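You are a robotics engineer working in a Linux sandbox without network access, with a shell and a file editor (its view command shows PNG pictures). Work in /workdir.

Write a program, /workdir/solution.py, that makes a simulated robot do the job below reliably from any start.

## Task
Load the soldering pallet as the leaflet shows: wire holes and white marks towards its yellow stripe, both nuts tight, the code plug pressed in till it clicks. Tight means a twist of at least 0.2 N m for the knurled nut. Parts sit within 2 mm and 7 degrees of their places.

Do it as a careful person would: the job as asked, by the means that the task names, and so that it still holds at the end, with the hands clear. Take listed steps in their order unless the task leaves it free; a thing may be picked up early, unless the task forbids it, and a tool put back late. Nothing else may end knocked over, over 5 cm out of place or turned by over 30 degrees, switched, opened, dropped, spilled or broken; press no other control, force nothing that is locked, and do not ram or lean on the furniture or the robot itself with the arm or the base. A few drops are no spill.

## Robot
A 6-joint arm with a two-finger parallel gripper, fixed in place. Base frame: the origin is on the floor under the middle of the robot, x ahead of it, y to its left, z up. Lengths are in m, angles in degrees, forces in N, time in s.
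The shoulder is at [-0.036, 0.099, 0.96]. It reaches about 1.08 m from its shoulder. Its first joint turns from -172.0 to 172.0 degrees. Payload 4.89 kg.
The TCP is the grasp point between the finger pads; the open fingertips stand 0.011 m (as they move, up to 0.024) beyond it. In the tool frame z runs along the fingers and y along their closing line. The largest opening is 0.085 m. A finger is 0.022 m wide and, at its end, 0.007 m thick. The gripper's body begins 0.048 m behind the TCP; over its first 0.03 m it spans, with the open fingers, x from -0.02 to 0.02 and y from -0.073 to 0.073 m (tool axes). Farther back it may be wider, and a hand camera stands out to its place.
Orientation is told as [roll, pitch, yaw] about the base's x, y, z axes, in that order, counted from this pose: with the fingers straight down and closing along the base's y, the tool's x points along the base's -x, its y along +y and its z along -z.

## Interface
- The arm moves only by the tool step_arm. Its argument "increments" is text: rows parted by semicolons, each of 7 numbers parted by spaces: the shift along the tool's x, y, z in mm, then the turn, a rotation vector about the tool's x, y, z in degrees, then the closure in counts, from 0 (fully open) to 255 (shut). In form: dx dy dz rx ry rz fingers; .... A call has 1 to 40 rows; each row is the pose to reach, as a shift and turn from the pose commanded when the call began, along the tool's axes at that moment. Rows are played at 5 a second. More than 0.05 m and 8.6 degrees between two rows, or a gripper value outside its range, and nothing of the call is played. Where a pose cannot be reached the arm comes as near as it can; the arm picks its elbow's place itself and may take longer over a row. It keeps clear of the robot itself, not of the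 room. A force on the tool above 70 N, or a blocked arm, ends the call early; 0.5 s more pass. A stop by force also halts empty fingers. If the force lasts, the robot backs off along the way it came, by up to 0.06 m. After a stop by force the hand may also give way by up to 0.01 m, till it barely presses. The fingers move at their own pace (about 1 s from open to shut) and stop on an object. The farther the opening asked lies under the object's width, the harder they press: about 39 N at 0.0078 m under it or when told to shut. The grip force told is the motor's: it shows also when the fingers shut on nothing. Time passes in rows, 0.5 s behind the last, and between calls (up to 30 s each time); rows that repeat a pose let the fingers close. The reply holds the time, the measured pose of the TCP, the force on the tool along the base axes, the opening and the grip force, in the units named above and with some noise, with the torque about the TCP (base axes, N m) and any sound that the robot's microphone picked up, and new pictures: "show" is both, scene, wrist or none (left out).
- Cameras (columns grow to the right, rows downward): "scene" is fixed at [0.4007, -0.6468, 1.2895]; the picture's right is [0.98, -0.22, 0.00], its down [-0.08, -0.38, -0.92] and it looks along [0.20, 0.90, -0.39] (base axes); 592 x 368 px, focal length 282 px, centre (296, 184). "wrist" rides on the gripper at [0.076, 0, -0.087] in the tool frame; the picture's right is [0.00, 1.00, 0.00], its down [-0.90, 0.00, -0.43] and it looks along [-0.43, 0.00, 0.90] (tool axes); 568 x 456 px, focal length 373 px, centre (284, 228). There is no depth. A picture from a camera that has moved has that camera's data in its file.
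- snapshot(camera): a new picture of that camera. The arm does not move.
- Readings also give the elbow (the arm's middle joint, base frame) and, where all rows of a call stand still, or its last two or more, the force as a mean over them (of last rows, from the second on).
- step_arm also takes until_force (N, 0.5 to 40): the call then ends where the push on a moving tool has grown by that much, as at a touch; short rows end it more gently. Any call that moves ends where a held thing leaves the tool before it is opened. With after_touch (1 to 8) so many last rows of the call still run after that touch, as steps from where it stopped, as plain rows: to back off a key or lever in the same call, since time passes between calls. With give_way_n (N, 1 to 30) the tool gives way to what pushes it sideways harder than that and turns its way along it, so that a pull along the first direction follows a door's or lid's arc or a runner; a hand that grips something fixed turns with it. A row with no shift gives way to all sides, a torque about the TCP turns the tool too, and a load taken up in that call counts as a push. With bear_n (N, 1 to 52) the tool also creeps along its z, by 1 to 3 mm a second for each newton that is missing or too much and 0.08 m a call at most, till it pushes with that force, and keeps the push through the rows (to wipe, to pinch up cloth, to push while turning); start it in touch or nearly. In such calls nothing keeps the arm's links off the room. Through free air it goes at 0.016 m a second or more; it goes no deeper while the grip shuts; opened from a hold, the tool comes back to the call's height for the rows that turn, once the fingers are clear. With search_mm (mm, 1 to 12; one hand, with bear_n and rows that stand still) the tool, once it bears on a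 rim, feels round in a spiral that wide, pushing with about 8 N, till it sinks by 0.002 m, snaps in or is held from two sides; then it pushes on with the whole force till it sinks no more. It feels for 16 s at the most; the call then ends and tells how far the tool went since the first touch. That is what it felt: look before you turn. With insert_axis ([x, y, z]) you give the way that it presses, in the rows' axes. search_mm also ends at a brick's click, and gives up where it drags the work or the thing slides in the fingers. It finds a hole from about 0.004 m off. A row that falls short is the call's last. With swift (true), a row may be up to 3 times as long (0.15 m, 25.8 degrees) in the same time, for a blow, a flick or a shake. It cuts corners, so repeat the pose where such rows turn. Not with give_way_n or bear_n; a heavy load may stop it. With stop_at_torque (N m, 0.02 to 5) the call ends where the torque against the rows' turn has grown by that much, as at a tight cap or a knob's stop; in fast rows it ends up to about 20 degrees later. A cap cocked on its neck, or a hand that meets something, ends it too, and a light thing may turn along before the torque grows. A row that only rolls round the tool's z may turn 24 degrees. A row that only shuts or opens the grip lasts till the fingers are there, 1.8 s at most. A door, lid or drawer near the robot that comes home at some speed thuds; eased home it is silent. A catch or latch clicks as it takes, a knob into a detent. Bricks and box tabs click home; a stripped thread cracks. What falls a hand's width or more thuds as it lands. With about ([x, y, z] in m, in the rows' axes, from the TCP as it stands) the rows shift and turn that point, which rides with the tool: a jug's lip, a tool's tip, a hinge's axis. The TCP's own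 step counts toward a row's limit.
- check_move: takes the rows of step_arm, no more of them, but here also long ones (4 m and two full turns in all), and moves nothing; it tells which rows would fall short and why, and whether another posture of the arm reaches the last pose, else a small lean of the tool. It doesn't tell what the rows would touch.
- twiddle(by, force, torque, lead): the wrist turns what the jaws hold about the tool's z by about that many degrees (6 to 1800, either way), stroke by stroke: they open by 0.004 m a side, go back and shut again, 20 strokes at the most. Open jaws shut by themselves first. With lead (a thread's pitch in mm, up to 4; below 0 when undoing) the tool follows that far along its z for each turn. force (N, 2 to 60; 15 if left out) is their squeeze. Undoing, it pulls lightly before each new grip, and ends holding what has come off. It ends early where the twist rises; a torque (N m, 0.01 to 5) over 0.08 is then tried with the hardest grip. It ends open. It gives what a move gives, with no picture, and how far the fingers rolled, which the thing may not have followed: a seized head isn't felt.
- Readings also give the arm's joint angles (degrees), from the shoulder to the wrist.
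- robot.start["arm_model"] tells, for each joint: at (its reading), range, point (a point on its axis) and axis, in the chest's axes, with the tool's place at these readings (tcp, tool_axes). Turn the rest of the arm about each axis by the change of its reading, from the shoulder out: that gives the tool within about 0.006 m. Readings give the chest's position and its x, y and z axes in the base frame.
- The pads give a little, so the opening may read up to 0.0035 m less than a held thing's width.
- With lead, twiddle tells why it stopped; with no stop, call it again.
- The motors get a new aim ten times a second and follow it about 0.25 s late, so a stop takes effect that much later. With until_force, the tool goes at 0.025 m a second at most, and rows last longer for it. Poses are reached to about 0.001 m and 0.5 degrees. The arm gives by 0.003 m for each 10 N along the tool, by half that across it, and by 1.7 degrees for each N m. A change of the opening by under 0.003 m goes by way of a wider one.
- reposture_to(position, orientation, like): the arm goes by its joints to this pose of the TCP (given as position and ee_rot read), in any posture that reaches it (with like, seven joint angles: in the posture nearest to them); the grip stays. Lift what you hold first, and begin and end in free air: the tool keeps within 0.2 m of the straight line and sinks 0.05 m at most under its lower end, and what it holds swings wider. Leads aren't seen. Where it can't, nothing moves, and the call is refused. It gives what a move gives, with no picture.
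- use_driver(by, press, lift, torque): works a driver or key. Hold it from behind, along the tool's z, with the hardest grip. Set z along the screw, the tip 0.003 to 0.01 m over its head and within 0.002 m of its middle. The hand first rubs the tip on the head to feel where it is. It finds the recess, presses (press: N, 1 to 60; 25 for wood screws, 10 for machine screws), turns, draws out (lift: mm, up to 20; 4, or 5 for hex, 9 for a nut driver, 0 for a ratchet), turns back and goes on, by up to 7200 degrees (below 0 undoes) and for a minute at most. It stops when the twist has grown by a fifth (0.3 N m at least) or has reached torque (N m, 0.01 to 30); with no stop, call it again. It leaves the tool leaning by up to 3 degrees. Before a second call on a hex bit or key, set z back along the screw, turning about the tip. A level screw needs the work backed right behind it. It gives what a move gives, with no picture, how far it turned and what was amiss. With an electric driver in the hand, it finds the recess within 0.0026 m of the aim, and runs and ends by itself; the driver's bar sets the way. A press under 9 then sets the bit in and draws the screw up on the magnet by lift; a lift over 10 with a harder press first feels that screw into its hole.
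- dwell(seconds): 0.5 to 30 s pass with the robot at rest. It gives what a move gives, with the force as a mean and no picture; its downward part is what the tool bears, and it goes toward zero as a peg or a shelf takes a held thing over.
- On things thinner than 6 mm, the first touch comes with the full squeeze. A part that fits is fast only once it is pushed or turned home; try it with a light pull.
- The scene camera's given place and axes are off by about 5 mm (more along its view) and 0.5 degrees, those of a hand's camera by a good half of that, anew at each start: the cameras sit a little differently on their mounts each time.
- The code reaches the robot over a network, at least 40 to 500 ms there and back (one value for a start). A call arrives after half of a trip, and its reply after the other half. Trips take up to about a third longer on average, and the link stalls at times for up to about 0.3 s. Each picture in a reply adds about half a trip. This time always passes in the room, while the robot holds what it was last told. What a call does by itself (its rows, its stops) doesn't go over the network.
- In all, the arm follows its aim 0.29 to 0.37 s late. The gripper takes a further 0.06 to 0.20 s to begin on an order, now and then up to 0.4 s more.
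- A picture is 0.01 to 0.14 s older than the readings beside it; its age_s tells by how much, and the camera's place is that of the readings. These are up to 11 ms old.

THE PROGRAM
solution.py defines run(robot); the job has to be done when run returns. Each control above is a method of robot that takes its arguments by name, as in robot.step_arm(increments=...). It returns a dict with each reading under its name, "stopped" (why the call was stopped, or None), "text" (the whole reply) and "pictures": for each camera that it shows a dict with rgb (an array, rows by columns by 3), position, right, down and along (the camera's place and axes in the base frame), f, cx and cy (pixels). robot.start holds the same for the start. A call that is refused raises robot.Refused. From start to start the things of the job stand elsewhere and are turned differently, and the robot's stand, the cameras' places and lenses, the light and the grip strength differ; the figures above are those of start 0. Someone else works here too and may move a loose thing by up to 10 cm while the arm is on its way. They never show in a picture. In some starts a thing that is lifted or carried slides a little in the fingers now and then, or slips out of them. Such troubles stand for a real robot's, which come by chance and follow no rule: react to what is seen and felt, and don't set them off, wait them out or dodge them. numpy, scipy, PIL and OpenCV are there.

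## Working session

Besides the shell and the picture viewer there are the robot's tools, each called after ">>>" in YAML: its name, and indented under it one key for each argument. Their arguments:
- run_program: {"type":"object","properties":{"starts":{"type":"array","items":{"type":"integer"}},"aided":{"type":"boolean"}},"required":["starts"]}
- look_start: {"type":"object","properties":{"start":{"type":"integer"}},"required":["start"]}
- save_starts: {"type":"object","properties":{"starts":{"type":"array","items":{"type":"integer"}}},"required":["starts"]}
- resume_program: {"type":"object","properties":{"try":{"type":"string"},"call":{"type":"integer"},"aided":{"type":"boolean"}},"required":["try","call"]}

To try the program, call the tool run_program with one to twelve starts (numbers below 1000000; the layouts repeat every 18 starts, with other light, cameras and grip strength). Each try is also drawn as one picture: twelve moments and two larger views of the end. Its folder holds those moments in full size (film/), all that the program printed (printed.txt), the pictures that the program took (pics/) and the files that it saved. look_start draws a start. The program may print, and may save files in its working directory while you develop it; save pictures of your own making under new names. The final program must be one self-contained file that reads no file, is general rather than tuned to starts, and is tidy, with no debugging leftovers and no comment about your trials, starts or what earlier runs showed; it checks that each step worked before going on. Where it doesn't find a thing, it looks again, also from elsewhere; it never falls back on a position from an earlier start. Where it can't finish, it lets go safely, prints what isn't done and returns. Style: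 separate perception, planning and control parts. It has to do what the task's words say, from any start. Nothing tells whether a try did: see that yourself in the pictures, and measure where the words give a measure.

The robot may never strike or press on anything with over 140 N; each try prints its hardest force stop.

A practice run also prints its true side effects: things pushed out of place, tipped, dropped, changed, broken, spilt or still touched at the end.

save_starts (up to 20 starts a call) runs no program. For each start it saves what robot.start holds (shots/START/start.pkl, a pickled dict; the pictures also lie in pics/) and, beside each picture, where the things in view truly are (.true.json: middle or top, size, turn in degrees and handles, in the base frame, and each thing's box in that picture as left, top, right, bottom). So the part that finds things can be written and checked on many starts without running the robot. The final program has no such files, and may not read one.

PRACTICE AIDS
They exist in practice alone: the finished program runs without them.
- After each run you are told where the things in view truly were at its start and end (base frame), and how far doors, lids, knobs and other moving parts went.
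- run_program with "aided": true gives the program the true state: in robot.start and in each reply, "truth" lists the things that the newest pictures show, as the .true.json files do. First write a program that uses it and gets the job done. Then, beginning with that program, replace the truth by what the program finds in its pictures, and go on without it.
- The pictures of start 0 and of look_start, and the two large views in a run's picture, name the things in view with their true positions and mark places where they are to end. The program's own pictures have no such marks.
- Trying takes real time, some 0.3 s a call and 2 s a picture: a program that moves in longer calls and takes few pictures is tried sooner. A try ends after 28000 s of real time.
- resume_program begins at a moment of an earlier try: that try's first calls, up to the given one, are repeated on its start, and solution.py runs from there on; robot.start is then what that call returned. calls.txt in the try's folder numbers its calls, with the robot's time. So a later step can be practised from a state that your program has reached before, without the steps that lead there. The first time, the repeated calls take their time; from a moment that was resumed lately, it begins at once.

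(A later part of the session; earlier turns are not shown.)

```bash
cd /workdir; cat dev/src/30*.py dev/src/35*.py
```

```text
# ---- Finding things on the table -----------------------------------------------------

class Grid:
    """Square cells on a part of the table."""
    CELL = 2 * MM

    def __init__(self, low, high):
        self.low, self.high = np.asarray(low, float), np.asarray(high, float)
        steps = [np.arange(a, b, self.CELL, np.float32) for a, b in zip(low, high)]
        self.cells = np.stack(np.meshgrid(*steps), axis=-1)

    def at(self, layer, points):
        """A layer's values under points."""
        cells = np.round((points[..., :2] - self.low) / self.CELL).astype(int)
        cells = np.clip(cells, 0, np.array(layer.shape[::-1]) - 1)
        return layer[cells[..., 1], cells[..., 0]]

    def footprint(self, outlines, margin):
        """1 in the cells that lie within the margin of any set of points, seen from above."""
        mask = np.zeros(self.cells.shape[:2], np.uint8)
        for points in outlines:
            cells = np.round((points[:, :2] - self.low) / self.CELL).astype(np.int32)
            cv2.fillConvexPoly(mask, cv2.convexHull(cells), 1)
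        return cv2.dilate(mask, np.ones((2 * round(margin / self.CELL) + 1,) * 2, np.uint8))


class Chart(Grid):
    """The table from above, pieced together from views."""

    def __init__(self, views, low, high):
        super().__init__(low, high)
        self.views = views

    def layer(self, paints, height):
        """How surely each cell shows one of the paints at that height over the table."""
        points = np.dstack([self.cells, np.full(self.cells.shape[:2], TABLE + height)])
        total, weight = 0.0, np.float32(0.05)
        for view in self.views:
            pixels = view.project(points).astype(np.float32)
            clear = lookup(view.clear, pixels)
            total += clear * (1 + np.max([view.evidence(p, pixels) for p in paints], axis=0)) / 2
            weight += clear
        return total / weight

    def patches(self, layer, size, rim, step, count, apart=0.75):
        """Level poses of the rectangles that stand out most from a rim around them."""
        inner, outer = (tuple(int(round(side / self.CELL)) | 1 for side in sides)
                        for sides in (size, np.add(size, 2 * rim)))
        side = int(np.hypot(*layer.shape))
        found = []
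        for heading in np.arange(0, 180, step):
            warp = cv2.getRotationMatrix2D(np.array(layer.shape[::-1]) / 2, heading, 1)
            warp[:, 2] += (side - np.array(layer.shape[::-1])) / 2
            turned = cv2.warpAffine(layer, warp, (side, side))
            core, whole = (cv2.boxFilter(turned, -1, box, normalize=False) for box in (inner, outer))
            score = core / np.prod(inner) - 0.8 * (whole - core) / (np.prod(outer) - np.prod(inner))
            peaks = np.argwhere((score == cv2.dilate(score, np.ones((7, 7)))) & (score > 0.15))
            cells = np.c_[peaks[:, ::-1], np.ones(len(peaks))] @ cv2.invertAffineTransform(warp).T
            found += [(score[tuple(peak)], heading, self.low + self.CELL * cell)
                      for peak, cell in zip(peaks, cells)]
        kept = []
        for _, heading, place in sorted(found, key=lambda item: -item[0]):
            T = pose(turn(Z, heading), [*place, TABLE])
            if all(np.any(np.abs((inverse(other) @ T)[:2, 3]) > apart * np.asarray(size)) for other in kept):
                kept.append(T)
            if len(kept) == count:
                break
        return kept


def near(things, point, reach):
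    return [thing for thing in things
            if np.linalg.norm(thing.centre - point) < thing.shape.radius + reach]


def best_views(views, point, count):
    """The nearest views that have the point well inside the picture."""
    around = 14 * np.array([[[0, 0], [1, 1], [1, -1], [-1, 1], [-1, -1]]])
    showing = [view for view in views if lookup(view.clear, view.project(point) + around).all()]
    return sorted(showing, key=lambda view: np.linalg.norm(view.eye - point))[:count]


def stand(shape, seeds, views, shift=8 * MM, spin=10, screens=()):
    """The best fit of a shape that stands on the table, from rough poses."""
    seeds, scores = climb(shape, np.array(seeds), views, shift, spin, most=1500, freedom=LEVEL)
    return refine(shape, seeds[np.argmax(scores)], views, STANDING, screens)


def find_standing(shape, chart, screens=(), area=1):
    """The fit of a large thing that stands on the table, within that area; or None."""
    paints = np.unique(shape.spots.paints[shape.spots.areas > 1e-5])
    layer, size = chart.layer(paints, shape.bulk.high) * area, np.ptp(shape.bulk.outline, axis=0)
    places = [T for T in chart.patches(layer, size, 10 * MM, 6, 8, apart=0.15)
              if all(thing.depth(T[None, :3, 3] + 2 * MM * Z) < 0 for thing in screens)]
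    fits = [stand(shape, [T, T @ pose(turn(Z, 180.0))], chart.views, screens=screens)
            for T in places[:4]]
    return max((fit for fit in fits if fit.score > 0.5), key=lambda fit: fit.score, default=None)


def find_leaflet(views, point):
    """The leaflet that leans away from the robot behind a point of the table."""
    offsets = np.array(list(product(np.arange(0.08, 0.3, 0.02), np.arange(-0.12, 0.13, 0.04), [0])))
    seeds = pose(turn(Z, -90.0), [*point[:2], TABLE] + offsets)
    seeds = seeds[np.argsort(-agreement(LEAFLET, seeds, views))[:4]]
    return Thing(LEAFLET, stand(LEAFLET, seeds, views, 15 * MM, 4).pose)


@dataclass
class Sign:
    """How a part shows on the chart: a patch of its paints, at one of some heights."""
    paints: tuple
    heights: tuple
    size: tuple
    rim: float
    step: float = 180       # between the headings that are tried


SIGNS = {BAR: Sign(("metal",), (0.012, 0.025), (0.272, 0.016), 0.01, 2),
         BOARD: Sign(("green", "gold"), (0.014, 0.003), (0.046, 0.064), 0.008, 10),
         NUT: Sign(("gold",), (0.01, 0.024), (0.02, 0.02), 0.012),
         TERMINAL: Sign(("green",), (0.012,), (0.014, 0.014), 0.014),
         RELAY: Sign(("blue", "near blue"), (0.012,), (0.016, 0.016), 0.014),
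         PLUG: Sign(("red",), (0.022,), (0.012, 0.012), 0.014)}


def unexplained(shape, chart, known, anywhere):
    """The cells where a part's colour isn't due to a known thing.

    With `anywhere`, only the leaflets and the parts of the same kind count."""
    def explains(thing, prism):
        if prism.paint not in SIGNS[shape].paints or prism.sphere[1] < 7 * MM:
            return prism.paint == "sheet"
        return thing.shape is shape or not (anywhere or thing.shape is BOARD and prism.flat)

    return 1 - chart.footprint([apply(thing.pose, prism.corners) for thing in known
                                for prism in thing.shape.prisms if explains(thing, prism)], 4 * MM)


def likely_places(shape, chart, area, count, known, anywhere):
    """Rough poses of the patches that look most like a part."""
    sign, places = SIGNS[shape], []
    for height in sign.heights:
        layer = chart.layer(sign.paints, height) * area
        if shape is BOARD:
            bars = chart.footprint([thing.corners for thing in known if thing.shape is BAR], 6 * MM)
            layer = np.where(bars, cv2.morphologyEx(layer, cv2.MORPH_CLOSE, np.ones((15, 15))), layer)
        if sign.size[0] < 0.03 and not anywhere:
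            large = cv2.dilate(cv2.erode(layer, np.ones((19, 19))), np.ones((31, 31)))
            layer -= np.minimum(layer, large)
        places += [shifted(T, height * Z)
                   for T in chart.patches(layer, sign.size, sign.rim, sign.step, count)]
    return places


def find_parts(shape, chart, count, known, decoys=(), anywhere=False):
    """Up to `count` parts of one kind that are neither known already nor known to be decoys."""
    sign, area, found = SIGNS[shape], unexplained(shape, chart, known, anywhere), []

    def apart(point, things, by):
        return all(np.linalg.norm(point - thing.centre) > by for thing in things if thing.shape is shape)

    for T in likely_places(shape, chart, area, count + 2, known, anywhere):
        point, views = T[:3, 3], best_views(chart.views, T[:3, 3], 9 if shape is BAR else 4)
        if views and apart(point, found, min(sign.size[1], 0.03)):
            fit = search(shape, point, views, near(known, point, shape.radius + 0.03), T[:3, 0])[0]
            found.append(Thing(shape, fit.pose, fit.merit))
    kept = []
    for thing in sorted(found, key=lambda thing: -thing.merit):
        if (thing.merit > 0.8 and chart.at(area, thing.centre) and apart(thing.centre, decoys, 6 * MM)
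                and apart(thing.centre, known + kept, 0.7 * min(sign.size))):
            kept.append(thing)
    return kept[:count]


class Surface:
    """A level surface that parts may be set down on, from a mask of its free cells."""

    def __init__(self, grid, free, height):
        self.grid = grid
        self.room = cv2.distanceTransform(np.pad(free, 1), cv2.DIST_L2, 5)[1:-1, 1:-1] * grid.CELL
        spots = grid.cells[::5, ::5][self.room[::5, ::5] > 0.025]
        self.spots = np.c_[spots, np.full(len(spots), height)]

    def space(self, points):
        """How far points are from the nearest thing, seen from above."""
        return self.grid.at(self.room, points)


class Tabletop(Grid):
    """How far the table reaches, and where it is bare."""

    def __init__(self, chart):
        super().__init__(chart.low, chart.high)
        layer = blur(chart.layer(("table",), 0.0), 2)
        pieces = ndimage.label(layer > 0.85)[0]
        sizes = np.bincount(pieces.ravel(), (pieces > 0).ravel())
        self.extent = self.footprint([self.cells[sizes[pieces] >= 0.15 * sizes.max()]], 6 * MM)
        self.bare = (layer > 0.5) & self.extent

    def free_surfaces(self, things):
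        """The bare table between the things, and the free tops of the two blocks."""
        corners = np.vstack([thing.corners for thing in things])
        levels = [(TABLE, self.bare & self.footprint([corners[corners[:, 2] < TABLE + 4 * MM]], 0))]
        levels += [(thing.corners[:, 2].max(), self.footprint([thing.corners], 12 * MM))
                   for thing in things if thing.shape in BLOCKS]
        surfaces = []
        for height, free in levels:
            higher = [thing.corners for thing in things if thing.corners[:, 2].max() > height + 0.5 * MM]
            surfaces.append(Surface(self, free & (1 - self.footprint(higher, 0)), height))
        return surfaces


# ---- Checking on things --------------------------------------------------------------

def still_there(thing, views, screens, within=6 * MM):
    """False if the views deny that a thing is where it was."""
    fit = refine(thing.shape, thing.pose, views, STANDING, screens)
    moved = np.linalg.norm(apply(fit.pose, thing.shape.middle) - thing.centre)
    return fit.in_view < 0.2 or fit.score > 0.6 and moved < within


def laid_flat(shape, fit, views, screens):
    """The fit, turned onto the nearest face if it looks just as well so."""
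    up = shape.nearest_rest(fit.pose)
    if angle(up, Z) > 8:
        return fit
    flat = turned(fit.pose, turn_onto(up, Z), apply(fit.pose, shape.middle))
    flat = refine(shape, flat, views, LYING, screens)
    flat.merit = fit.merit
    return flat if flat.score > fit.score - 0.05 else fit


def toppled(part):
    """The pose that a leaning part will fall into."""
    corners = part.corners
    foot = corners[corners[:, 2] < corners[:, 2].min() + 0.5 * MM].mean(axis=0)
    return turned(part.pose, turn_onto(part.shape.nearest_rest(part.pose), Z), foot)


def identify(thing, views, screens):
    """The fit of a part in close views, or None; and by how much it beats other ways to lie."""
    shape = thing.shape
    best, *others = search(shape, thing.centre, views, screens, thing.pose[:3, 0])
    lead = best.merit - max([fit.merit for fit in others
                             if shape.turn_between(fit.pose, best.pose) > 25], default=0)
    if best.edges < 0.55 or best.merit < 1.05:
        return None, lead
    return laid_flat(shape, best, views, screens), lead


def find_in_hand(held, view):
    """The fit, in the tool frame, of a part that may have slid between the pads.

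    One view hardly shows how far off the part is. So the part is taken to have slid straight
    down, unless that looks wrong and another slide looks right."""
    shape, tool = held.shape, view.tool

    def best(seeds, count, spread, axes):
        order = np.argsort(-agreement(shape, tool @ seeds, [view]))
        fits = [refine(shape, tool @ T, [view], spread, axes=axes)
                for T in [held.pose, *seeds[order[:4 * count:4]]]]
        for fit in fits:
            fit.pose = inverse(tool) @ fit.pose
            moved = np.linalg.norm(apply(fit.pose, shape.corners) - held.corners, axis=1).mean()
            fit.merit = fit.score - 0.12 * ramp(moved, 0, 3 * MM)
        return max(fits, key=lambda fit: fit.merit)

    down = unit(-tool[2, :3] * [1, 0, 1])
    sunk = best(shifted(held.pose, np.arange(-3, 16, 0.5)[:, None] * MM * down), 2,
                SUNK if shape.radius < 0.03 else SUNK_OR_SWUNG, tool[:3, :3] @ turn_onto(Z, down))
    if sunk.edges > 0.6 or shape is PLUG:
        return sunk
    pivot = pose(position=fingertip(view.gap) * Z)
    slides = np.array(list(product(np.arange(-7.5, 8, 1.5) * MM, [0], np.arange(-3, 13, 1.5) * MM,
                                   np.arange(-42, 43, 6.0))))
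    seeds = pivot @ pose(turn(Y, slides[:, 3]), slides[:, :3]) @ inverse(pivot) @ held.pose
    slid = best(seeds, 6, SLID, tool[:3, :3])
    return slid if slid.edges > 0.75 and slid.merit > sunk.merit + 0.35 else sunk


def seen_in_place(place, pallet, views, screens):
    """The fit of a part that the views show in its place, the right way round; else None.

    A single view tells only whether it sits where it should."""
    shape, goal = place.shape, place.on(pallet)
    if len(views) == 1:
        fit = refine(shape, goal, views, STANDING, screens)
        there = fit.edges > 0.55 and fit.in_view > 0.2 and distance(fit.pose, goal) < 1.3 * MM
        return fit if there else None
    guesses = [goal]
    if shape.round:
        guesses += [shifted(goal, share * place.entry * Z) for share in (0.3, 0.6)]
    elif len(shape.twins) == 1:
        guesses.append(goal @ pose(turn(Z, 180.0)))
    fit = max((refine(shape, T, views, screens=screens) for T in guesses), key=lambda fit: fit.score)
    return fit if fit.edges > 0.4 and place.takes(fit.pose, pallet) else None


class Scene:
    """What is known about the things on the table."""

    def __init__(self):
        self.pallet = self.table = None
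        self.leaflets, self.loose, self.decoys, self.loaded = [], [], [], {}

    @property
    def things(self):
        return [self.pallet] * bool(self.pallet) + self.leaflets + self.loose + [*self.loaded.values()]

    def without(self, thing):
        return [other for other in self.things if other is not thing]

    def screens(self, thing):
        return near(self.without(thing), thing.centre, thing.shape.radius + 0.04)

    def parts(self, shape):
        return [thing for thing in self.loose if thing.shape is shape]

    def open_places(self, shape):
        return [place for place in PLACES if place.shape is shape and place not in self.loaded]

    def missing(self, shape):
        return len(self.open_places(shape)) - len(self.parts(shape))

    def lying_on(self, thing):
        """The loose parts that lie on a thing."""
        return [other for other in near(self.loose, thing.centre, thing.shape.radius)
                if other.shape in SIGNS and other.centre[2] > thing.centre[2] - 2 * MM
                and other.lies_on(thing)]

    def lying_in(self, place):
        return self.lying_on(Thing(place.shape, place.on(self.pallet)))

    def load(self, place, part):
        """Notes a part as being in its place. A nut or the plug keeps the height that it has."""
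        goal = place.on(self.pallet)
        part.pose = shifted(goal, place.shape.round * (part.pose[2, 3] - goal[2, 3]) * Z)
        self.loose.remove(part)
        self.loaded[place] = part

    def unload(self, place):
        self.loose.append(self.loaded.pop(place))

    def height_over(self, place):
        """How far the part in a place is above its seat."""
        return self.loaded[place].pose[2, 3] - place.on(self.pallet)[2, 3]

    def move_pallet(self, T):
        for thing in self.loaded.values():
            thing.pose = T @ inverse(self.pallet.pose) @ thing.pose
        self.pallet.pose = T

    def take_stock(self, views, anywhere=False):
        """Drops the things that the views no longer show, and adds those that they do."""
        middle = self.pallet.pose[:2, 3]
        self.table = self.table or Tabletop(Chart(views, middle - [0.34, 0.58], middle + [0.22, 0.42]))
        chart = Chart(views, self.table.low, self.table.high)
        for thing in list(self.loose):
            showing = best_views(views, thing.centre, 4 if thing.shape.radius < 0.05 else 9)
            if len(showing) > 1 and not still_there(thing, showing, self.screens(thing)):
                self.loose.remove(thing)
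        for shape in FURNISHINGS:
            if not self.parts(shape):
                fit = find_standing(shape, chart, self.things, self.table.extent)
                self.loose += [Thing(shape, fit.pose)] if fit else []
        for shape in SIGNS:
            if self.missing(shape) > 0:
                self.loose += find_parts(shape, chart, self.missing(shape), self.things, self.decoys,
                                         anywhere)
```

```bash
cd /workdir; cat dev/src/40*.py dev/src/50*.py
```

```text
# ======================================================================================
# Planning
# ======================================================================================

class Kinematics:
    """Closed-form inverse kinematics of the arm, elbow up, from the robot's own arm model."""

    def __init__(self, start):
        model = start["arm_model"]
        joints = [0, 1, 3, 4, 5, 6]
        points = np.array(model["point"])[joints] + start["chest position"]
        side = unit(model["axis"][1])
        self.limits = np.array(model["range"], float)[joints]
        self.shoulder = points[0]
        self.upper, self.fore = (np.linalg.norm(np.cross(points[i + 1] - points[i], side))
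                                 for i in (1, 2))
        self.elbow_offset = (points[2] - points[0]) @ side
        self.wrist_offset = (points[4] - points[0]) @ side
        self.wrist_link = abs((points[5] - points[4]) @ unit(model["axis"][5]))
        tcp = np.array(model["tcp"]) + start["chest position"]
        self.tool_length = (tcp - points[4]) @ unit(model["axis"][6])

    def _wrist(self, position, forward):
        centre = position - self.tool_length * forward - self.shoulder
        radius = np.maximum(np.hypot(centre[..., 0], centre[..., 1]), self.wrist_offset)
        swing = np.arctan2(centre[..., 1], centre[..., 0]) - np.arcsin(self.wrist_offset / radius)
        out = np.stack([np.cos(swing), np.sin(swing), 0 * swing], axis=-1)
        side = np.cross(Z, out)
        return centre, swing, out, side, unit(np.cross(forward, side))

    def solve(self, tools):
        """Joint angles, whether they can be taken, and spheres along the links."""
        forward = tools[..., :3, 2]
        centre, swing, out, side, link = self._wrist(tools[..., :3, 3], forward)
        knuckle = centre - self.wrist_link * link
        along, up = np.sum(knuckle * out, axis=-1), knuckle[..., 2]
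        bend = np.arccos(np.clip((along ** 2 + up ** 2 - self.upper ** 2 - self.fore ** 2)
                                 / (2 * self.upper * self.fore), -1, 1))
        lift = np.arctan2(along, up) - np.arctan2(self.fore * np.sin(bend),
                                                  self.upper + self.fore * np.cos(bend))
        pitch = lift + bend + np.arctan2(link[..., 2], np.sum(link * out, axis=-1))
        yaw = np.arccos(np.clip(np.sum(forward * side, axis=-1), -1, 1))
        roll = np.arctan2(np.sum(tools[..., :3, 0] * np.cross(link, forward), axis=-1),
                          -np.sum(tools[..., :3, 0] * link, axis=-1))
        joints = np.degrees(np.stack([swing, lift, bend, pitch, yaw, roll], axis=-1))
        low = np.maximum(self.limits[:, 0] + 2, [-180, -180, 16, -180, 22, -180])
        high = np.minimum(self.limits[:, 1] - 2, [180, 180, 180, 270, 158, 180])
        usable = np.all((joints > low) & (joints < high), axis=-1)

        elbow = self.upper * (np.sin(lift)[..., None] * out + np.cos(lift)[..., None] * Z)
        elbow = elbow + self.elbow_offset * side
        forearm_end = knuckle - (self.wrist_offset - self.elbow_offset) * side
        links = [centre + 0.015 * link, centre - 0.05 * link, knuckle - 0.015 * link,
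                 knuckle - 0.06 * side, forearm_end - 0.015 * side]
        links += [forearm_end + share * (elbow - forearm_end) for share in (0.2, 0.4, 0.7, 1.0)]
        return joints, usable, np.stack(links, axis=-2) + self.shoulder

    def sweep(self, A, B, steps):
        """Poses from A to B in a straight line, with the last joint inside its range."""
        share = np.arange(1, steps + 1) / steps
        position = A[:3, 3] + share[:, None] * (B[:3, 3] - A[:3, 3])
        forward = blend(pose(), pose(turn_onto(A[:3, 2], B[:3, 2])), share)[:, :3, :3] @ A[:3, 2]
        first, last = np.radians(self.solve(np.array([A, B]))[0][:, 5])
        roll = (first + share * (last - first))[:, None]
        link = self._wrist(position, forward)[4]
        across = np.sin(roll) * np.cross(link, forward) - np.cos(roll) * link
        return pose(np.stack([across, np.cross(forward, across), forward], axis=-1), position)


@dataclass
class Obstacle:
    """A box, or the upright cylinder inside it."""
    pose: np.ndarray
    half: np.ndarray
    round: bool = False

    @classmethod
    def between(cls, frame, low, high, round_=False):
        low, high = np.asarray(low, float), np.asarray(high, float)
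        return cls(frame @ pose(position=(low + high) / 2), (high - low) / 2, round_)

    def gaps(self, points):
        """Signed distance of points to the obstacle."""
        local = (points - self.pose[:3, 3]) @ self.pose[:3, :3]
        a, b, c = (np.abs(local[..., i]) - self.half[i] for i in range(3))
        if self.round:
            a, b = np.hypot(local[..., 0], local[..., 1]) - self.half[0], -1.0
        outside = np.sqrt(sum(np.maximum(over, 0) ** 2 for over in (a, b, c)))
        return outside + np.minimum(np.maximum(np.maximum(a, b), c), 0)


def obstacles_of(things):
    return [Obstacle.between(thing.pose @ solid.frame, [*solid.outline.min(axis=0), solid.low],
                             [*solid.outline.max(axis=0), solid.high], len(solid.outline) > 4)
            for thing in things for solid in thing.shape.solids]


def floor_at(height):
    """Everything under that height, in front of the robot."""
    return Obstacle.between(pose(), [0.1, -1.5, 0], [2, 1.5, height])


def clearance(centres, radii, obstacles, far):
    """The least gap between each set of spheres (n, m, 3) and the obstacles, up to `far`."""
    least = np.full(len(centres), far)
    if not len(centres):
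        return least
    middle = centres.mean(axis=1)
    spread = (np.linalg.norm(centres - middle[:, None], axis=-1) + radii).max(axis=1)
    for obstacle in obstacles:
        near = obstacle.gaps(middle) - spread < least
        if near.any():
            least[near] = np.minimum(least[near], (obstacle.gaps(centres[near]) - radii).min(axis=1))
    return least


LINK_RADIUS = 0.056


class Mover:
    """Finds tool poses and ways that the arm can take without touching anything."""

    def __init__(self, kinematics):
        self.kinematics = kinematics

    def room(self, tools, gap, obstacles, load=None, far=0.03):
        """The gap that arm, hand and load keep to the obstacles; -1 where the arm can't go."""
        tools = np.asarray(tools).reshape(-1, 4, 4)
        _, usable, links = self.kinematics.solve(tools)
        room = np.where(usable, clearance(links, LINK_RADIUS, obstacles, far), -1.0)
        spheres = hand_spheres(round(gap, 4))
        groups = [spheres[spheres[:, 2] < -0.03], spheres[spheres[:, 2] >= -0.03]]
        if load is not None:
            groups.append(np.c_[load, np.zeros(len(load))])
        for group in groups:
            open_ = room > -0.004
            room[open_] = np.minimum(room[open_], clearance(apply(tools[open_], group[:, :3]),
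                                                            group[:, 3], obstacles, far))
        return room

    def effort(self, start, tools):
        """How far the joints have to turn, in degrees, the last one counting half."""
        change = self.kinematics.solve(tools)[0] - self.kinematics.solve(start)[0]
        return np.abs(change * [1, 1, 1, 1, 1, 0.5]).max(axis=-1)

    def _leg(self, A, B):
        steps = max(1, int(np.ceil(distance(A, B) / 0.04)))
        while True:
            rows = self.kinematics.sweep(A, B, steps)
            if turn_between(np.concatenate([A[None], rows[:-1]]), rows).max() < 8.2:
                return rows
            steps += 1 + steps // 8

    def route(self, start, goal, gap, obstacles, load=None, margin=0.012):
        """Rows from start to goal: straight if that is free, else over raised corners."""
        end_room = self.room([start, goal], gap, obstacles, load)
        if end_room[1] < -0.5:
            return None
        inward = [unit((self.kinematics.shoulder - T[:3, 3]) * [1, 1, 0]) for T in (start, goal)]
        base = max(start[2, 3], goal[2, 3])
        ways = [[]]
        for rise, pull, upright in product((0.0, 0.03, 0.07, 0.13, 0.2), (0.0, 0.05, 0.14), (0, 1)):
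            corners = [shifted(T, (base + rise - T[2, 3]) * Z + pull * way)
                       for T, way in zip((start, goal), inward)]
            if upright:
                corners[1:1] = [pose(turn_onto(T[:3, 2], -Z) @ T[:3, :3], T[:3, 3])
                                for T in corners]
            ways.append(corners)
        for corners in ways:
            stops = [start]
            for stop in corners + [goal]:
                if distance(stops[-1], stop) > 1e-4 or turn_between(stops[-1], stop) > 0.1:
                    stops.append(stop)
            if len(stops) == 1:
                return goal[None]
            rows = np.concatenate([self._leg(A, B) for A, B in zip(stops, stops[1:])])
            if not self.kinematics.solve(rows)[1].all():
                continue
            before = np.concatenate([start[None], rows[:-1]])
            samples = np.concatenate([blend(A, B, [0.35, 0.7, 1]) for A, B in zip(before, rows)])
            needed = np.minimum.reduce([np.full(len(samples), margin)] + [
                room - 0.001 + 0.15 * distance(samples, T) for room, T in zip(end_room, (start, goal))])
            if np.all(self.room(samples, gap, obstacles, load) >= needed):
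                return rows
        return None

    def viewpoints(self, target, direction, reach, above=8.0):
        """Tool poses from which the camera sees the target, looking along the direction.

        The target appears `above` degrees over the picture's centre, clear of the fingers."""
        aimed = turn_onto(Z, direction) @ turn(Z, np.arange(0, 360, 15.0)) @ turn(X, -above)
        return pose(aimed, target - reach * unit(direction)) @ inverse(CAMERA_MOUNT)


# ---- Grips ---------------------------------------------------------------------------

# For each part: the axes that the fingers may close along, and how far the tool may lean
# while the part goes into the pallet.
HANDLING = {TERMINAL: ((1, 0), 25), RELAY: ((1, 0), 25), BOARD: ((0, 1), 25),
            BAR: ((1, 2), 25), NUT: ((1,), 1), PLUG: ((1,), 55)}
STEEPEST = 73.0             # the farthest that the tool is ever tilted
PLAYS = (7 * MM, 4 * MM, 2.5 * MM)      # how far each open finger may stand off from a part
RISES = np.array([0, 3, 7, 12, 19, 28, 42, 60]) * MM


@dataclass
class Grips:
    """Tool poses in a part's frame, the width that each closes on, and how poorly it holds."""
    tools: np.ndarray
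    widths: np.ndarray
    costs: np.ndarray


@lru_cache
def grips_of(shape):
    corners = shape.bulk.corners
    centre, size, found = corners.mean(axis=0), np.ptp(corners, axis=0), []
    for index in HANDLING[shape][0]:
        axis, face, width = np.eye(3)[index], np.minimum(size, 0.07), (shape.high - shape.low)[index]
        face[[0, index] if shape.round else index] = 0
        contacts = np.array(list(product(*[
            (np.arange(n) - (n - 1) / 2) * side / n
            for side, n in zip(face, np.clip(np.ceil(face / (0.4 * MM)), 1, 30))])))
        margin = min(1.5 * MM, 0.25 * size.min())
        for side, tilt in product((1,) if shape.round else (1, -1), np.arange(0, 360, 7.5)):
            forward = turn(axis, tilt) @ (-Y if index == 2 else -Z)
            R = np.column_stack([np.cross(side * axis, forward), side * axis, forward])
            across, _, along = (contacts @ R).T
            step = max(MM * size.min() / 0.008 if size.min() < 0.008 else MM, np.ptp(along) / 16)
            tips = np.r_[np.arange(along.max(), along.min() + margin, -step),
                         along.max() + np.array([0.4, 1, 2, 3, 4.5]) * MM]
            for tip, aside in product(tips, np.array([0, -4, 4, -8, 8]) * MM * max(1, face.max() / 0.05)):
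                held = ((np.abs(across - aside) < 0.011 - margin)
                        & (along < tip - margin) & (along > tip - 0.036))
                if held.sum() > 2 and tip - along.min() < (0.2 if shape is BAR else 0.05):
                    off_centre = np.linalg.norm(contacts[held, :2].mean(axis=0))
                    place = centre + aside * R[:, 0] + (tip - fingertip(width)) * forward
                    place[index] = shape.middle[index]
                    found.append((pose(R, place), width, held.mean(),
                                  (off_centre / (0.012 + 0.1 * face.max())) ** 2 + 12 * abs(aside)
                                  + 0.4 * (index != HANDLING[shape][0][0])
                                  + 0.3 * ramp(tip - along.min(), 0.008, 0.0)))
    tools, widths, shares, costs = map(np.array, zip(*found))
    return Grips(tools, widths, costs - 0.8 * np.log(shares / shares.max()))


def fitting_costs(shape):
    """How poorly each grip suits putting the part into its place. A nut is held on its axis."""
    tools = grips_of(shape).tools
    lean = angle(tools[:, :3, 2], -Z)
    centred = (np.linalg.norm(tools[:, :2, 3], axis=1) < 0.5 * MM) | (shape is not NUT)
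    return np.where(centred & (lean < HANDLING[shape][1]), lean / 25, np.inf)


def way_out(tools):
    """The direction nearest to straight up in which open fingers slide off a part."""
    closing = tools[..., :3, 1]
    return unit(Z - closing[..., 2:] * closing)


def drag_out(tools):
    """The level move that draws a finger out from under a part that has been let go."""
    closing = tools[..., :3, 1]
    return -0.035 * unit(closing * [1, 1, 0]) * np.sign(closing[..., 2:]) * (np.abs(closing[..., 2:]) > 0.25)


def lowest_of_hand(tools, gap, ups):
    """The height of the hand's lowest point along each `up`."""
    spheres = hand_spheres(round(gap, 4))
    local = np.einsum("nij,ni->nj", tools[:, :3, :3], ups)
    return (local @ spheres[:, :3].T - spheres[:, 3]).min(axis=1) + np.sum(tools[:, :3, 3] * ups, axis=1)


def tilt_cost(tilt):
    return np.where(tilt < STEEPEST, 0.5 * (tilt / 45) ** 2 + ramp(tilt, 55, STEEPEST), np.inf)


def tightness(room, wanted=3 * MM):
    return np.where(room > 0.15 * MM, 1.5 * ramp(room, wanted, 0) ** 2, np.inf)


@lru_cache
def lay_downs(shape):
    """For each way to lie and each grip: the cost of setting the part down so, and its rotation.

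    The part may lean when it is let go, as long as it then falls the right way. It may lean
    farther where the upper finger can pull it over."""
    grips, options = grips_of(shape), []
    weighed = shape.corners - shape.bulk.sphere[0]
    for up in shape.rests:
        back = -grips.tools[:, :3, 2]
        sides = np.array([side for side in BOX_RESTS if abs(side @ up) < 0.5])
        towards = sides[np.argmax(back @ sides.T, axis=1)]

        def leaning(lean):
            ups = np.cos(np.radians(lean)) * up + np.sin(np.radians(lean)) * towards
            return ups, -(ups @ weighed.T).min(axis=1)

        costs, best = np.full(len(back), np.inf), np.zeros((len(back), 3))
        heights = np.array([leaning(lean)[1] for lean in range(91)])
        tipping = np.cumprod(heights > np.maximum.accumulate(heights) - 0.03 * MM, axis=0).sum(axis=0) - 5
        tipping += 15 * (shape is BAR) * (np.abs(grips.tools[:, :3, 1] @ up) > 0.9)
        for lean in range(0, 75, 5):
            ups = leaning(lean)[0]
            tilt, lift = angle(back, ups), np.zeros(len(back))
            fall = heights[lean] - heights[0]
            stable = (lean < tipping - 6) & (tilt < STEEPEST) & (fall < (0.03 if shape is BOARD else 0.008))
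            for width in np.unique(grips.widths[stable]):
                mine = stable & (grips.widths == width)
                lift[mine] = lowest_of_hand(grips.tools[mine], width + 2 * PLAYS[-1], ups[mine])
            room = lift - (ups @ shape.corners.T).min(axis=1)
            cost = np.where(stable, tilt_cost(tilt) + tightness(room)
                            + 0.3 * (lean > 0) + 4 * (lean / np.maximum(tipping, 1)) ** 2, np.inf)
            best[cost < costs], costs = ups[cost < costs], np.minimum(cost, costs)
        options.append((up, costs, best))
    return options


def ranked(costs, surcharge, batch=60):
    """Yields (total, index) from the least total up; surcharges are worked out only as needed."""
    order, waiting = np.argsort(costs), []
    order = order[np.isfinite(costs[order])]
    for first in range(0, len(order), batch):
        some = order[first:first + batch]
        waiting = sorted(waiting + [entry for entry in zip(costs[some] + surcharge(some), some)
                                    if np.isfinite(entry[0])])
        while waiting and waiting[0][0] <= costs[some[-1]]:
            yield waiting.pop(0)
    yield from waiting


@dataclass
class Plan:
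    """How a part is picked up, and where it is let go."""
    start: np.ndarray       # the part's pose now
    grip: np.ndarray        # the tool's pose in the part's frame
    width: float
    play: float             # how far the fingers stand off before they close
    end: np.ndarray         # the part's pose when it is let go
    end_play: float
    pallet: np.ndarray      # the pallet's pose, if that is the part's place in it; else None
    cost: float


class Planner:
    """Chooses grips, and places to set parts down, among the things on the table."""

    def __init__(self, mover, fixed):
        self.mover, self.fixed = mover, fixed

    def access(self, tools, widths, things, part=None, plays=PLAYS):
        """The cost of getting the fingers in and out at these poses, and the play to do it with."""
        costs, chosen = np.full(len(tools), np.inf), np.zeros(len(tools))
        around, own = obstacles_of(things) + self.fixed, obstacles_of([part] if part else [])
        for width in np.unique(widths):
            floor = lowest_of_hand(tools, width, np.tile(Z, (len(tools), 1))) - TABLE
            mine = np.flatnonzero((widths == width) & (floor > 0))
            shut = self.mover.room(tools[mine], width, around + [floor_at(TABLE - 0.005)], far=0.006)
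            mine, shut = mine[shut > 0], shut[shut > 0]
            paths = shifted(tools[mine, None], RISES[:, None] * way_out(tools[mine])[:, None])
            for play in plays:
                if len(mine):
                    room = self.mover.room(paths, width + 2 * play, around + own, far=0.006)
                    room = room.reshape(len(mine), -1).min(axis=1)
                    cost = (tightness(floor[mine]) + tightness(np.minimum(room, shut))
                            + 0.3 * ramp(room, 0.006, 0.003) + 10 * (plays[0] - play))
                    better = cost < costs[mine]
                    costs[mine[better]], chosen[mine[better]] = cost[better], play
        return costs, chosen

    def _pickups(self, part, things, grip_costs, grip_surcharge=np.zeros_like):
        """Yields (cost, the part's pose, the grip's index, play), the best first."""
        grips, T = grips_of(part.shape), part.pose
        if part.shape.round:
            T = T @ pose(turn(Z, np.degrees(np.arctan2(T[2, 1], T[2, 0]))))
        starts, usable = T @ part.shape.twins, np.flatnonzero(np.isfinite(grip_costs))
        tools = (starts[:, None] @ grips.tools[usable]).reshape(-1, 4, 4)
        index, plays = np.tile(usable, len(starts)), np.zeros(len(tools))
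        joints, reachable, _ = self.mover.kinematics.solve(tools)
        costs = (grips.costs[index] + grip_costs[index] + tilt_cost(angle(tools[:, :3, 2], -Z))
                 + 0.1 * (joints[:, 5] / 180) ** 2 + np.where(reachable, 0, np.inf))

        def surcharge(some):
            cost = grip_surcharge(index[some]).astype(float)
            open_ = some[np.isfinite(cost)]
            extra, plays[open_] = self.access(tools[open_], grips.widths[index[open_]], things, part)
            cost[np.isfinite(cost)] += extra
            return cost

        for cost, i in ranked(costs, surcharge):
            yield cost, starts[i // len(usable)], index[i], plays[i]

    def direct(self, part, place, pallet, things):
        """A plan that takes the part straight to its place, or None."""
        grips, goal = grips_of(part.shape), place.on(pallet)
        ends, around = goal @ part.shape.twins[::3 if part.shape.round else 1], near(things, goal[:3, 3], 0.25)
        arrivals = {}

        def arrival(indices):
            new = np.setdiff1d(indices, list(arrivals)).astype(int)
            tools = (ends[:, None] @ grips.tools[new]).reshape(-1, 4, 4)
            costs, plays = self.access(tools, np.tile(grips.widths[new], len(ends)), around, plays=PLAYS[1:])
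            costs += 0.2 * (self.mover.kinematics.solve(tools)[0][:, 5] / 180) ** 2
            for column, i in enumerate(new):
                row = costs[column::len(new)].argmin()
                arrivals[i] = costs[column::len(new)][row], ends[row], plays[column::len(new)][row]
            return np.array([arrivals[i][0] for i in indices])

        for cost, start, i, play in self._pickups(part, things, fitting_costs(part.shape), arrival):
            return Plan(start, grips.tools[i], grips.widths[i], play, *arrivals[i][1:], pallet.pose, cost)
        return None

    def around_nut(self, nut, things):
        """A plan that grips a nut where it is, so as to turn it; or None."""
        grips = grips_of(NUT)
        for cost, start, i, play in self._pickups(nut, things, fitting_costs(NUT)):
            return Plan(start, grips.tools[i], grips.widths[i], play, start, play, None, cost)
        return None

    def aside(self, part, things, surfaces):
        """A plan that sets the part down on a free surface, as upright as it can; or None."""
        grips, options = grips_of(part.shape), lay_downs(part.shape)
        costs = np.array([cost + angle(up, Z) / 12 for up, cost, _ in options])
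        tried = []
        for cost, start, i, play in self._pickups(part, things, costs.min(axis=0)):
            up, _, ups = options[costs[:, i].argmin()]
            if any(turn_between(grips.tools[i], other) < 1 for other in tried):
                continue
            tried.append(grips.tools[i])
            end = self.berth(Thing(part.shape, start), grips.tools[i], grips.widths[i], ups[i], things, surfaces)
            if end:
                return Plan(start, grips.tools[i], grips.widths[i], play, *end, None, cost)
            if len(tried) > 12:
                break
        return None

    def berth(self, part, grip, width, up, things, surfaces):
        """A free place for a part that is let go with that direction up: its pose and the play."""
        shape = part.shape
        turns = pose(turn(Z, np.arange(0.0, 360, 15)) @ turn_onto(up, Z)) @ pose(position=-shape.middle)
        turns[:, 2, 3] -= apply(turns[0], shape.corners)[:, 2].min()
        along = np.linspace(-1, 1, 21) * shape.high[0] if shape is BAR else np.zeros(1)
        needed = (shape.high[1] if shape is BAR else shape.radius) + 0.006 + 0.012 * (np.abs(along) < 0.02)
        ends, spare = [], []
        for surface in surfaces:
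            ends.append(shifted(turns, surface.spots[:, None]).reshape(-1, 4, 4))
            spare.append((surface.space(apply(ends[-1], shape.middle + np.outer(along, X))) - needed).min(axis=1))
        ends, spare = np.concatenate(ends)[np.concatenate(spare) > 0], np.concatenate(spare)
        tools = ends @ grip
        if not len(tools):
            return None
        joints, reachable, _ = self.mover.kinematics.solve(tools)
        far = np.linalg.norm((ends[:, :3, 3] - self.mover.kinematics.shoulder)[:, :2], axis=1)
        costs = (2 * ramp(spare[spare > 0], 0.025, 0) ** 2 + 2 * distance(ends, part.pose)
                 + 2 * ramp(far, 0.8, 0.95) + 0.5 * ramp(np.abs(joints[:, 4] - 90), 40, 70)
                 + self.mover.effort(part.pose @ grip, tools) / 300 + np.where(reachable, 0, np.inf))
        costs[np.argsort(costs)[1500:]] = np.inf
        plays, drags = np.zeros(len(ends)), drag_out(tools)
        least = tightness(lowest_of_hand((turns @ grip)[:1], width, Z[None])[0])

        def surcharge(some):
            widths = np.full(len(some), width)
            cost, plays[some] = self.access(tools[some], widths, things, plays=PLAYS[-1:] if drags.any() else PLAYS)
            for share in (0.5, 1.0) if drags.any() else ():
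                cost = np.maximum(cost, self.access(shifted(tools[some], share * drags[some]),
                                                    widths, things, plays=PLAYS[-1:])[0])
            return cost - least

        for _, i in ranked(costs, surcharge):
            return ends[i], plays[i]
        return None
```

```bash
cd /workdir; cat dev/src/60*.py dev/src/70*.py
```

```text
# ======================================================================================
# Control
# ======================================================================================

class Setback(Exception):
    """A step didn't work out; looking again and trying again may help."""


class Arm:
    """Turns poses into rows, and keeps track of the commanded and the measured pose."""

    def __init__(self, robot):
        self.robot = robot
        self._read(robot.start)
        self.aim = self.pose.copy()
        self.opening = self.gap

    def _read(self, reply):
        self.reply = reply
        rotation = Rotation.from_euler("xyz", reply["ee_rot"], degrees=True).as_matrix()
        self.pose = pose(rotation @ np.diag([-1.0, 1.0, -1.0]), reply["position"])
        self.gap = reply["finger_gap"]
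        self.force = np.array(reply.get("mean force", reply["wrist_force"]))

    def _call(self, control, **arguments):
        try:
            self._read(getattr(self.robot, control)(**arguments))
        except self.robot.Refused as refusal:
            raise Setback(f"the robot refused a move ({refusal})") from None

    def _rows(self, poses):
        counts = int(np.clip(round(255 * (1 - self.opening / FULL_GAP)), 0, 255))
        steps = inverse(self.aim) @ np.asarray(poses)
        numbers = np.c_[steps[:, :3, 3] / MM,
                        Rotation.from_matrix(steps[:, :3, :3]).as_rotvec(degrees=True)]
        return "; ".join(" ".join(f"{v:.3f}" for v in row) + f" {counts}" for row in numbers)

    def play(self, poses, **options):
        """Runs through the poses. False if the robot stopped or fell short."""
        poses = np.asarray(poses)
        for first in range(0, len(poses), 40):
            rows = poses[first:first + 40]
            self._call("step_arm", increments=self._rows(rows), **options)
            if (self.reply["stopped"] or "bear_n" in options or distance(self.pose, rows[-1]) > 0.005
                    or turn_between(self.pose, rows[-1]) > 2):
                self.aim = self.pose.copy()
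                return False
            self.aim = rows[-1].copy()
        return True

    def slide(self, goal, step=0.02, spin=6.0, **options):
        """Moves in a straight line, in rows of the given length and turn."""
        count = int(np.ceil(max(distance(self.aim, goal) / step, turn_between(self.aim, goal) / spin, 1)))
        return self.play(blend(self.aim, goal, np.arange(1, count + 1) / count), **options)

    def feel(self, goal, step=3 * MM, force=4.0):
        """Moves slowly in a straight line. True if something was met on the way."""
        return not self.slide(goal, step, until_force=force)

    def settle(self, goal, within=0.3 * MM):
        """Takes out what is left between the measured pose and the goal, in free air."""
        for _ in range(3):
            if distance(self.pose, goal) < within and turn_between(self.pose, goal) < 0.3:
                break
            self.aim = self.pose.copy()
            if not self.slide(goal, 0.01):
                break
        self.aim = self.pose.copy()

    def bear(self, force, **options):
        """Pushes straight down with that force."""
        self.play([self.aim] * 4, bear_n=force, insert_axis=list(-self.aim[2, :3]), **options)

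    def ease_off(self):
        """Backs off upwards till the hand barely presses."""
        self.slide(shifted(self.aim, max(self.force[2] - 1, 0) * 0.3 * MM * Z))

    def twiddle(self, **options):
        self._call("twiddle", **options)
        self.aim, self.opening = self.pose.copy(), self.gap

    def set_opening(self, opening):
        self.opening = float(np.clip(opening, 0, FULL_GAP))
        self.play([self.aim])

    def picture(self):
        self.play([self.aim], show="wrist")
        return self.reply["pictures"]["wrist"]


CRUISE = TABLE + 0.045      # the hand stays above this on its way, in case a thing has been moved
SQUEEZE = 8 * MM            # how far under a part's width the fingers are told to close


class Worker:
    """The robot's skills: going, looking, picking up, setting down and fitting."""

    def __init__(self, robot, scene):
        self.arm, self.scene, self.camera = Arm(robot), scene, Camera()
        self.mover = Mover(Kinematics(robot.start))
        self.fixed = [Obstacle(pose(position=robot.start["pictures"]["scene"]["position"]), np.full(3, 0.05))]
        self.planner = Planner(self.mover, self.fixed)
        self.held = self.plan = None

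    # ---- Going and looking

    def obstacles(self):
        floor = floor_at(CRUISE if self.scene.leaflets else TABLE + 0.3)
        return obstacles_of(self.scene.things) + self.fixed + [floor]

    def route(self, goal):
        load = apply(self.held.pose, self.held.shape.edges.points[::4]) if self.held else None
        return self.mover.route(self.arm.aim, goal, max(self.arm.gap, self.arm.opening), self.obstacles(), load)

    def travel(self, goal):
        for _ in range(3):
            rows = self.route(goal)
            if rows is None:
                break
            if self.arm.play(rows):
                return
            if self.arm.reply["stopped"]:
                self.check_grip()
                raise Setback("the arm was stopped on its way")
        raise Setback("there is no free way for the arm")

    def view(self):
        return View(self.arm.picture(), self.arm.pose, self.arm.gap, self.camera)

    def look(self, target, directions, reach, above=8.0, costs=0.0):
        """A view of the target along one of the directions, the cheapest that can be had; or None."""
        self.arm.opening = FULL_GAP
        tools = np.array([self.mover.viewpoints(target, way, reach, above) for way in directions])
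        costs = (np.reshape(costs, (-1, 1)) + 0.3 * self.mover.effort(self.arm.aim, tools)
                 + angle(tools[..., :3, 2], -Z)).ravel()
        tools, obstacles = tools.reshape(-1, 4, 4), self.obstacles()
        free = ranked(costs, lambda some: np.where(self.mover.room(tools[some], FULL_GAP, obstacles) > 4 * MM, 0, np.inf))
        for _, i in islice(free, 12):
            if self.route(tools[i]) is not None:
                self.travel(tools[i])
                return self.view()
        return None

    def look_around(self, thing, count, views=(), reach=None, slant=33):
        """The given views of a thing and so many more, from directions far apart."""
        reach = reach or (0.27 if thing.shape.radius > 0.1 else 0.185)
        angles = list(product(np.arange(0.0, 360, 20), (slant, slant - 18.0, slant + 12.0)))
        directions = np.array([looking(around, tilt) for around, tilt in angles])
        points, screens = apply(thing.pose, thing.shape.bulk.corners), near(self.scene.without(thing), thing.centre, reach)
        hidden = [np.mean(np.any([other.hides(points, thing.centre - reach * way) for other in screens], axis=0))
                  for way in directions]
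        views = list(views)
        for _ in range(count):
            apart = np.min([np.full(len(directions), 55.0)]
                           + [angle(directions, thing.centre - view.eye) for view in views], axis=0)
            costs = 150 * np.array(hidden) - 3 * apart + 2 * np.abs(np.array(angles)[:, 1] - slant)
            view = self.look(thing.centre, directions, reach, costs=costs)
            views += [view] if view else []
        if not views:
            raise Setback(f"the {thing.shape.name} can't be looked at")
        return views

    def rise(self):
        """Takes the hand up, clear of the things."""
        self.arm.slide(shifted(self.arm.aim, RISES[-1] * way_out(self.arm.aim)), 0.012)

    # ---- Holding

    def holding(self):
        return self.arm.gap > self.plan.width - SQUEEZE / 2

    def check_grip(self):
        if self.held and not self.holding():
            raise Setback(f"the {self.held.shape.name} has slipped out of the fingers")

    def check_hold(self):
        """Looks how the part sits in the fingers. Gives the view."""
        view = self.view()
        self.check_grip()
        fit = find_in_hand(self.held, view)
        if fit.edges > 0.5:
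            self.held.pose = fit.pose
        return view

    def tool_for(self, part_pose, rise=0.0):
        return shifted(part_pose, rise * Z) @ inverse(self.held.pose)

    def reach_down(self, tool, part):
        """Lowers the open fingers round a part, ready to stop at a touch."""
        arm, out = self.arm, way_out(tool)
        arm.settle(shifted(tool, RISES[-1] * out), within=MM)
        if arm.feel(shifted(tool, 2 * MM * out), 4 * MM) and distance(arm.pose, tool) > 3 * MM:
            raise Setback(f"the fingers met something on the way to the {part.shape.name}")
        arm.settle(tool, within=0.35 * MM)

    def pick_up(self, part, plan):
        arm, tool = self.arm, plan.start @ plan.grip
        out = way_out(tool)
        arm.opening = plan.width + 2 * plan.play
        self.travel(shifted(tool, RISES[-1] * out))
        if not recheck(part, [self.view()], self.scene.screens(part), 2.5 * MM):
            raise Setback(f"the {part.shape.name} is no longer where it was")
        self.reach_down(tool, part)
        in_hand = inverse(arm.pose) @ plan.start
        arm.set_opening(plan.width - SQUEEZE)
        if not -SQUEEZE / 2 < arm.gap - plan.width < 1.5 * MM:
            arm.set_opening(plan.width + 2 * plan.play)
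            raise Setback(f"the fingers didn't close on the {part.shape.name} as they should")
        planned = inverse(plan.grip)
        self.held, self.plan = Thing(part.shape, shifted(planned, (in_hand - planned)[:3, 3] * [1, 0, 1])), plan
        self.scene.loose.remove(part)
        if arm.feel(shifted(arm.aim, 0.02 * out), force=7):
            self.check_grip()
            self.let_go(plan.play)
            raise Setback(f"the {part.shape.name} didn't come free")
        arm.slide(shifted(tool, RISES[-1] * out), 0.012)
        self.check_grip()

    def let_go(self, play):
        """Opens the fingers, and notes the part as lying there."""
        part = Thing(self.held.shape, self.arm.pose @ self.held.pose)
        self.arm.set_opening(self.plan.width + 2 * play)
        self.held = None
        self.scene.loose.append(part)
        return part

    def set_down(self, end, play):
        """Lowers the held part onto a surface and lets go. Gives the part."""
        self.travel(self.tool_for(end, RISES[-1]))
        self.check_hold()
        arm = self.arm
        touched = arm.feel(self.tool_for(end, 8 * MM)) or arm.feel(self.tool_for(end, -8 * MM), 1.2 * MM, 2.5)
        self.check_grip()
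        if not touched:
            raise Setback("there was nothing to set the part down on")
        arm.slide(shifted(arm.aim, 0.4 * MM * Z))
        part = self.let_go(play)
        if drag_out(arm.aim).any():
            arm.feel(shifted(arm.aim, drag_out(arm.aim) + MM * Z), force=8)
        self.rise()
        return part

    # ---- Fitting

    def follow_pallet(self, views):
        """Corrects the pallet's pose, which small pushes may have changed."""
        scene = self.scene
        screens = scene.screens(scene.pallet)
        screens += [Thing(self.held.shape, self.arm.pose @ self.held.pose)] if self.held else []
        fit = refine(PALLET, scene.pallet.pose, views, (MM, MM, 1e-6, 1e-3, 1e-3, 0.3), screens)
        if fit.edges < 0.35:
            raise Setback("the pallet is no longer where it was")
        if len(views) > 1 or distance(fit.pose, scene.pallet.pose) > 0.6 * MM:
            scene.move_pallet(fit.pose)

    def bring_to(self, place):
        """Carries the held part to just over its place. Gives its pose when seated."""
        arm, scene = self.arm, self.scene
        twin = inverse(self.plan.pallet) @ self.plan.end
        high = max(place.entry + 0.02, CRUISE + 0.02 - self.plan.end[2, 3])
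        self.travel(self.tool_for(scene.pallet.pose @ twin, high))
        self.follow_pallet([self.check_hold()])
        seat = scene.pallet.pose @ twin
        if place.shape is NUT and angle(self.held.pose[:3, 2], -Z) > 3:
            raise Setback("the nut has turned in the fingers")
        if arm.feel(self.tool_for(seat, place.entry + 5 * MM), 4 * MM):
            self.check_grip()
            raise Setback(f"something is in the way of the {place.shape.name}")
        self.check_hold()
        arm.settle(self.tool_for(seat, place.entry + 3 * MM))
        return seat

    def height_over(self, seat):
        """How far the held part is above that pose."""
        return (self.arm.pose @ self.held.pose)[2, 3] - seat[2, 3]

    def touch_down(self, seat):
        """Lowers the held part till it meets something. Gives its height over the seat."""
        self.arm.feel(shifted(self.arm.aim, -(self.height_over(seat) + 3 * MM) * Z), 1.2 * MM)
        self.check_grip()
        return self.height_over(seat)

    def lower_into(self, place, seat):
        """Lowers the held part, feeling for the opening. True if it went in."""
        first = self.touch_down(seat)
        enough = max(2 * MM, first - 0.6 * place.entry)
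        for _ in range(2):
            if self.height_over(seat) > enough:
                self.arm.bear(10, search_mm=4)
                self.arm.ease_off()
                self.check_grip()
        return self.height_over(seat) < enough + 0.8 * MM

    def start_nut(self, place, seat):
        """Sets the held nut on its stud and runs it down, but leaves it loose."""
        self.touch_down(seat)
        self.arm.bear(8, search_mm=3)
        self.arm.ease_off()
        self.check_grip()
        self.arm.twiddle(by=1080, force=20, lead=1.0)
        return True

    def press_in(self, place, seat):
        """Presses the held plug into its socket."""
        self.touch_down(seat)
        self.arm.bear(25, search_mm=3)
        self.arm.ease_off()
        return self.height_over(seat) < 0.6 * place.entry

    def fit(self, place):
        """Puts the held part into its place and lets go. Gives the part."""
        insert = {NUT: self.start_nut, PLUG: self.press_in}.get(place.shape, self.lower_into)
        for _ in range(2):
            if insert(place, self.bring_to(place)):
                part = self.let_go(7 * MM if place.shape is NUT else self.plan.end_play)
                self.rise()
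                return part
            self.arm.slide(shifted(self.arm.aim, 0.025 * Z), 0.006)
        raise Setback(f"the {place.shape.name} doesn't go in")

    def reach_nut(self, nut):
        """Puts the open fingers round a nut that is on its stud."""
        arm = self.arm
        plan = self.planner.around_nut(nut, self.scene.without(nut))
        if not plan:
            raise Setback("the fingers can't get at the nut")
        tool = plan.start @ plan.grip
        arm.opening = plan.width + 2 * plan.play
        self.travel(shifted(tool, RISES[-1] * Z))
        before = self.scene.pallet.pose
        self.follow_pallet([self.view()])
        self.reach_down(self.scene.pallet.pose @ inverse(before) @ tool, nut)

    def tighten(self, nut):
        """Turns a nut till it is tight. Gives how far the fingers rolled."""
        self.reach_nut(nut)
        rolled = 0.0
        for _ in range(5):
            self.arm.twiddle(by=1800, force=30, torque=0.3, lead=1.0)
            rolled += self.arm.reply["fingers rolled"]
            if self.arm.reply["stopped"]:
                break
        tight = "torque asked for" in str(self.arm.reply["stopped"])
        self.rise()
        if not tight:
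            raise Setback("the nut doesn't get tight")
        return rolled
```

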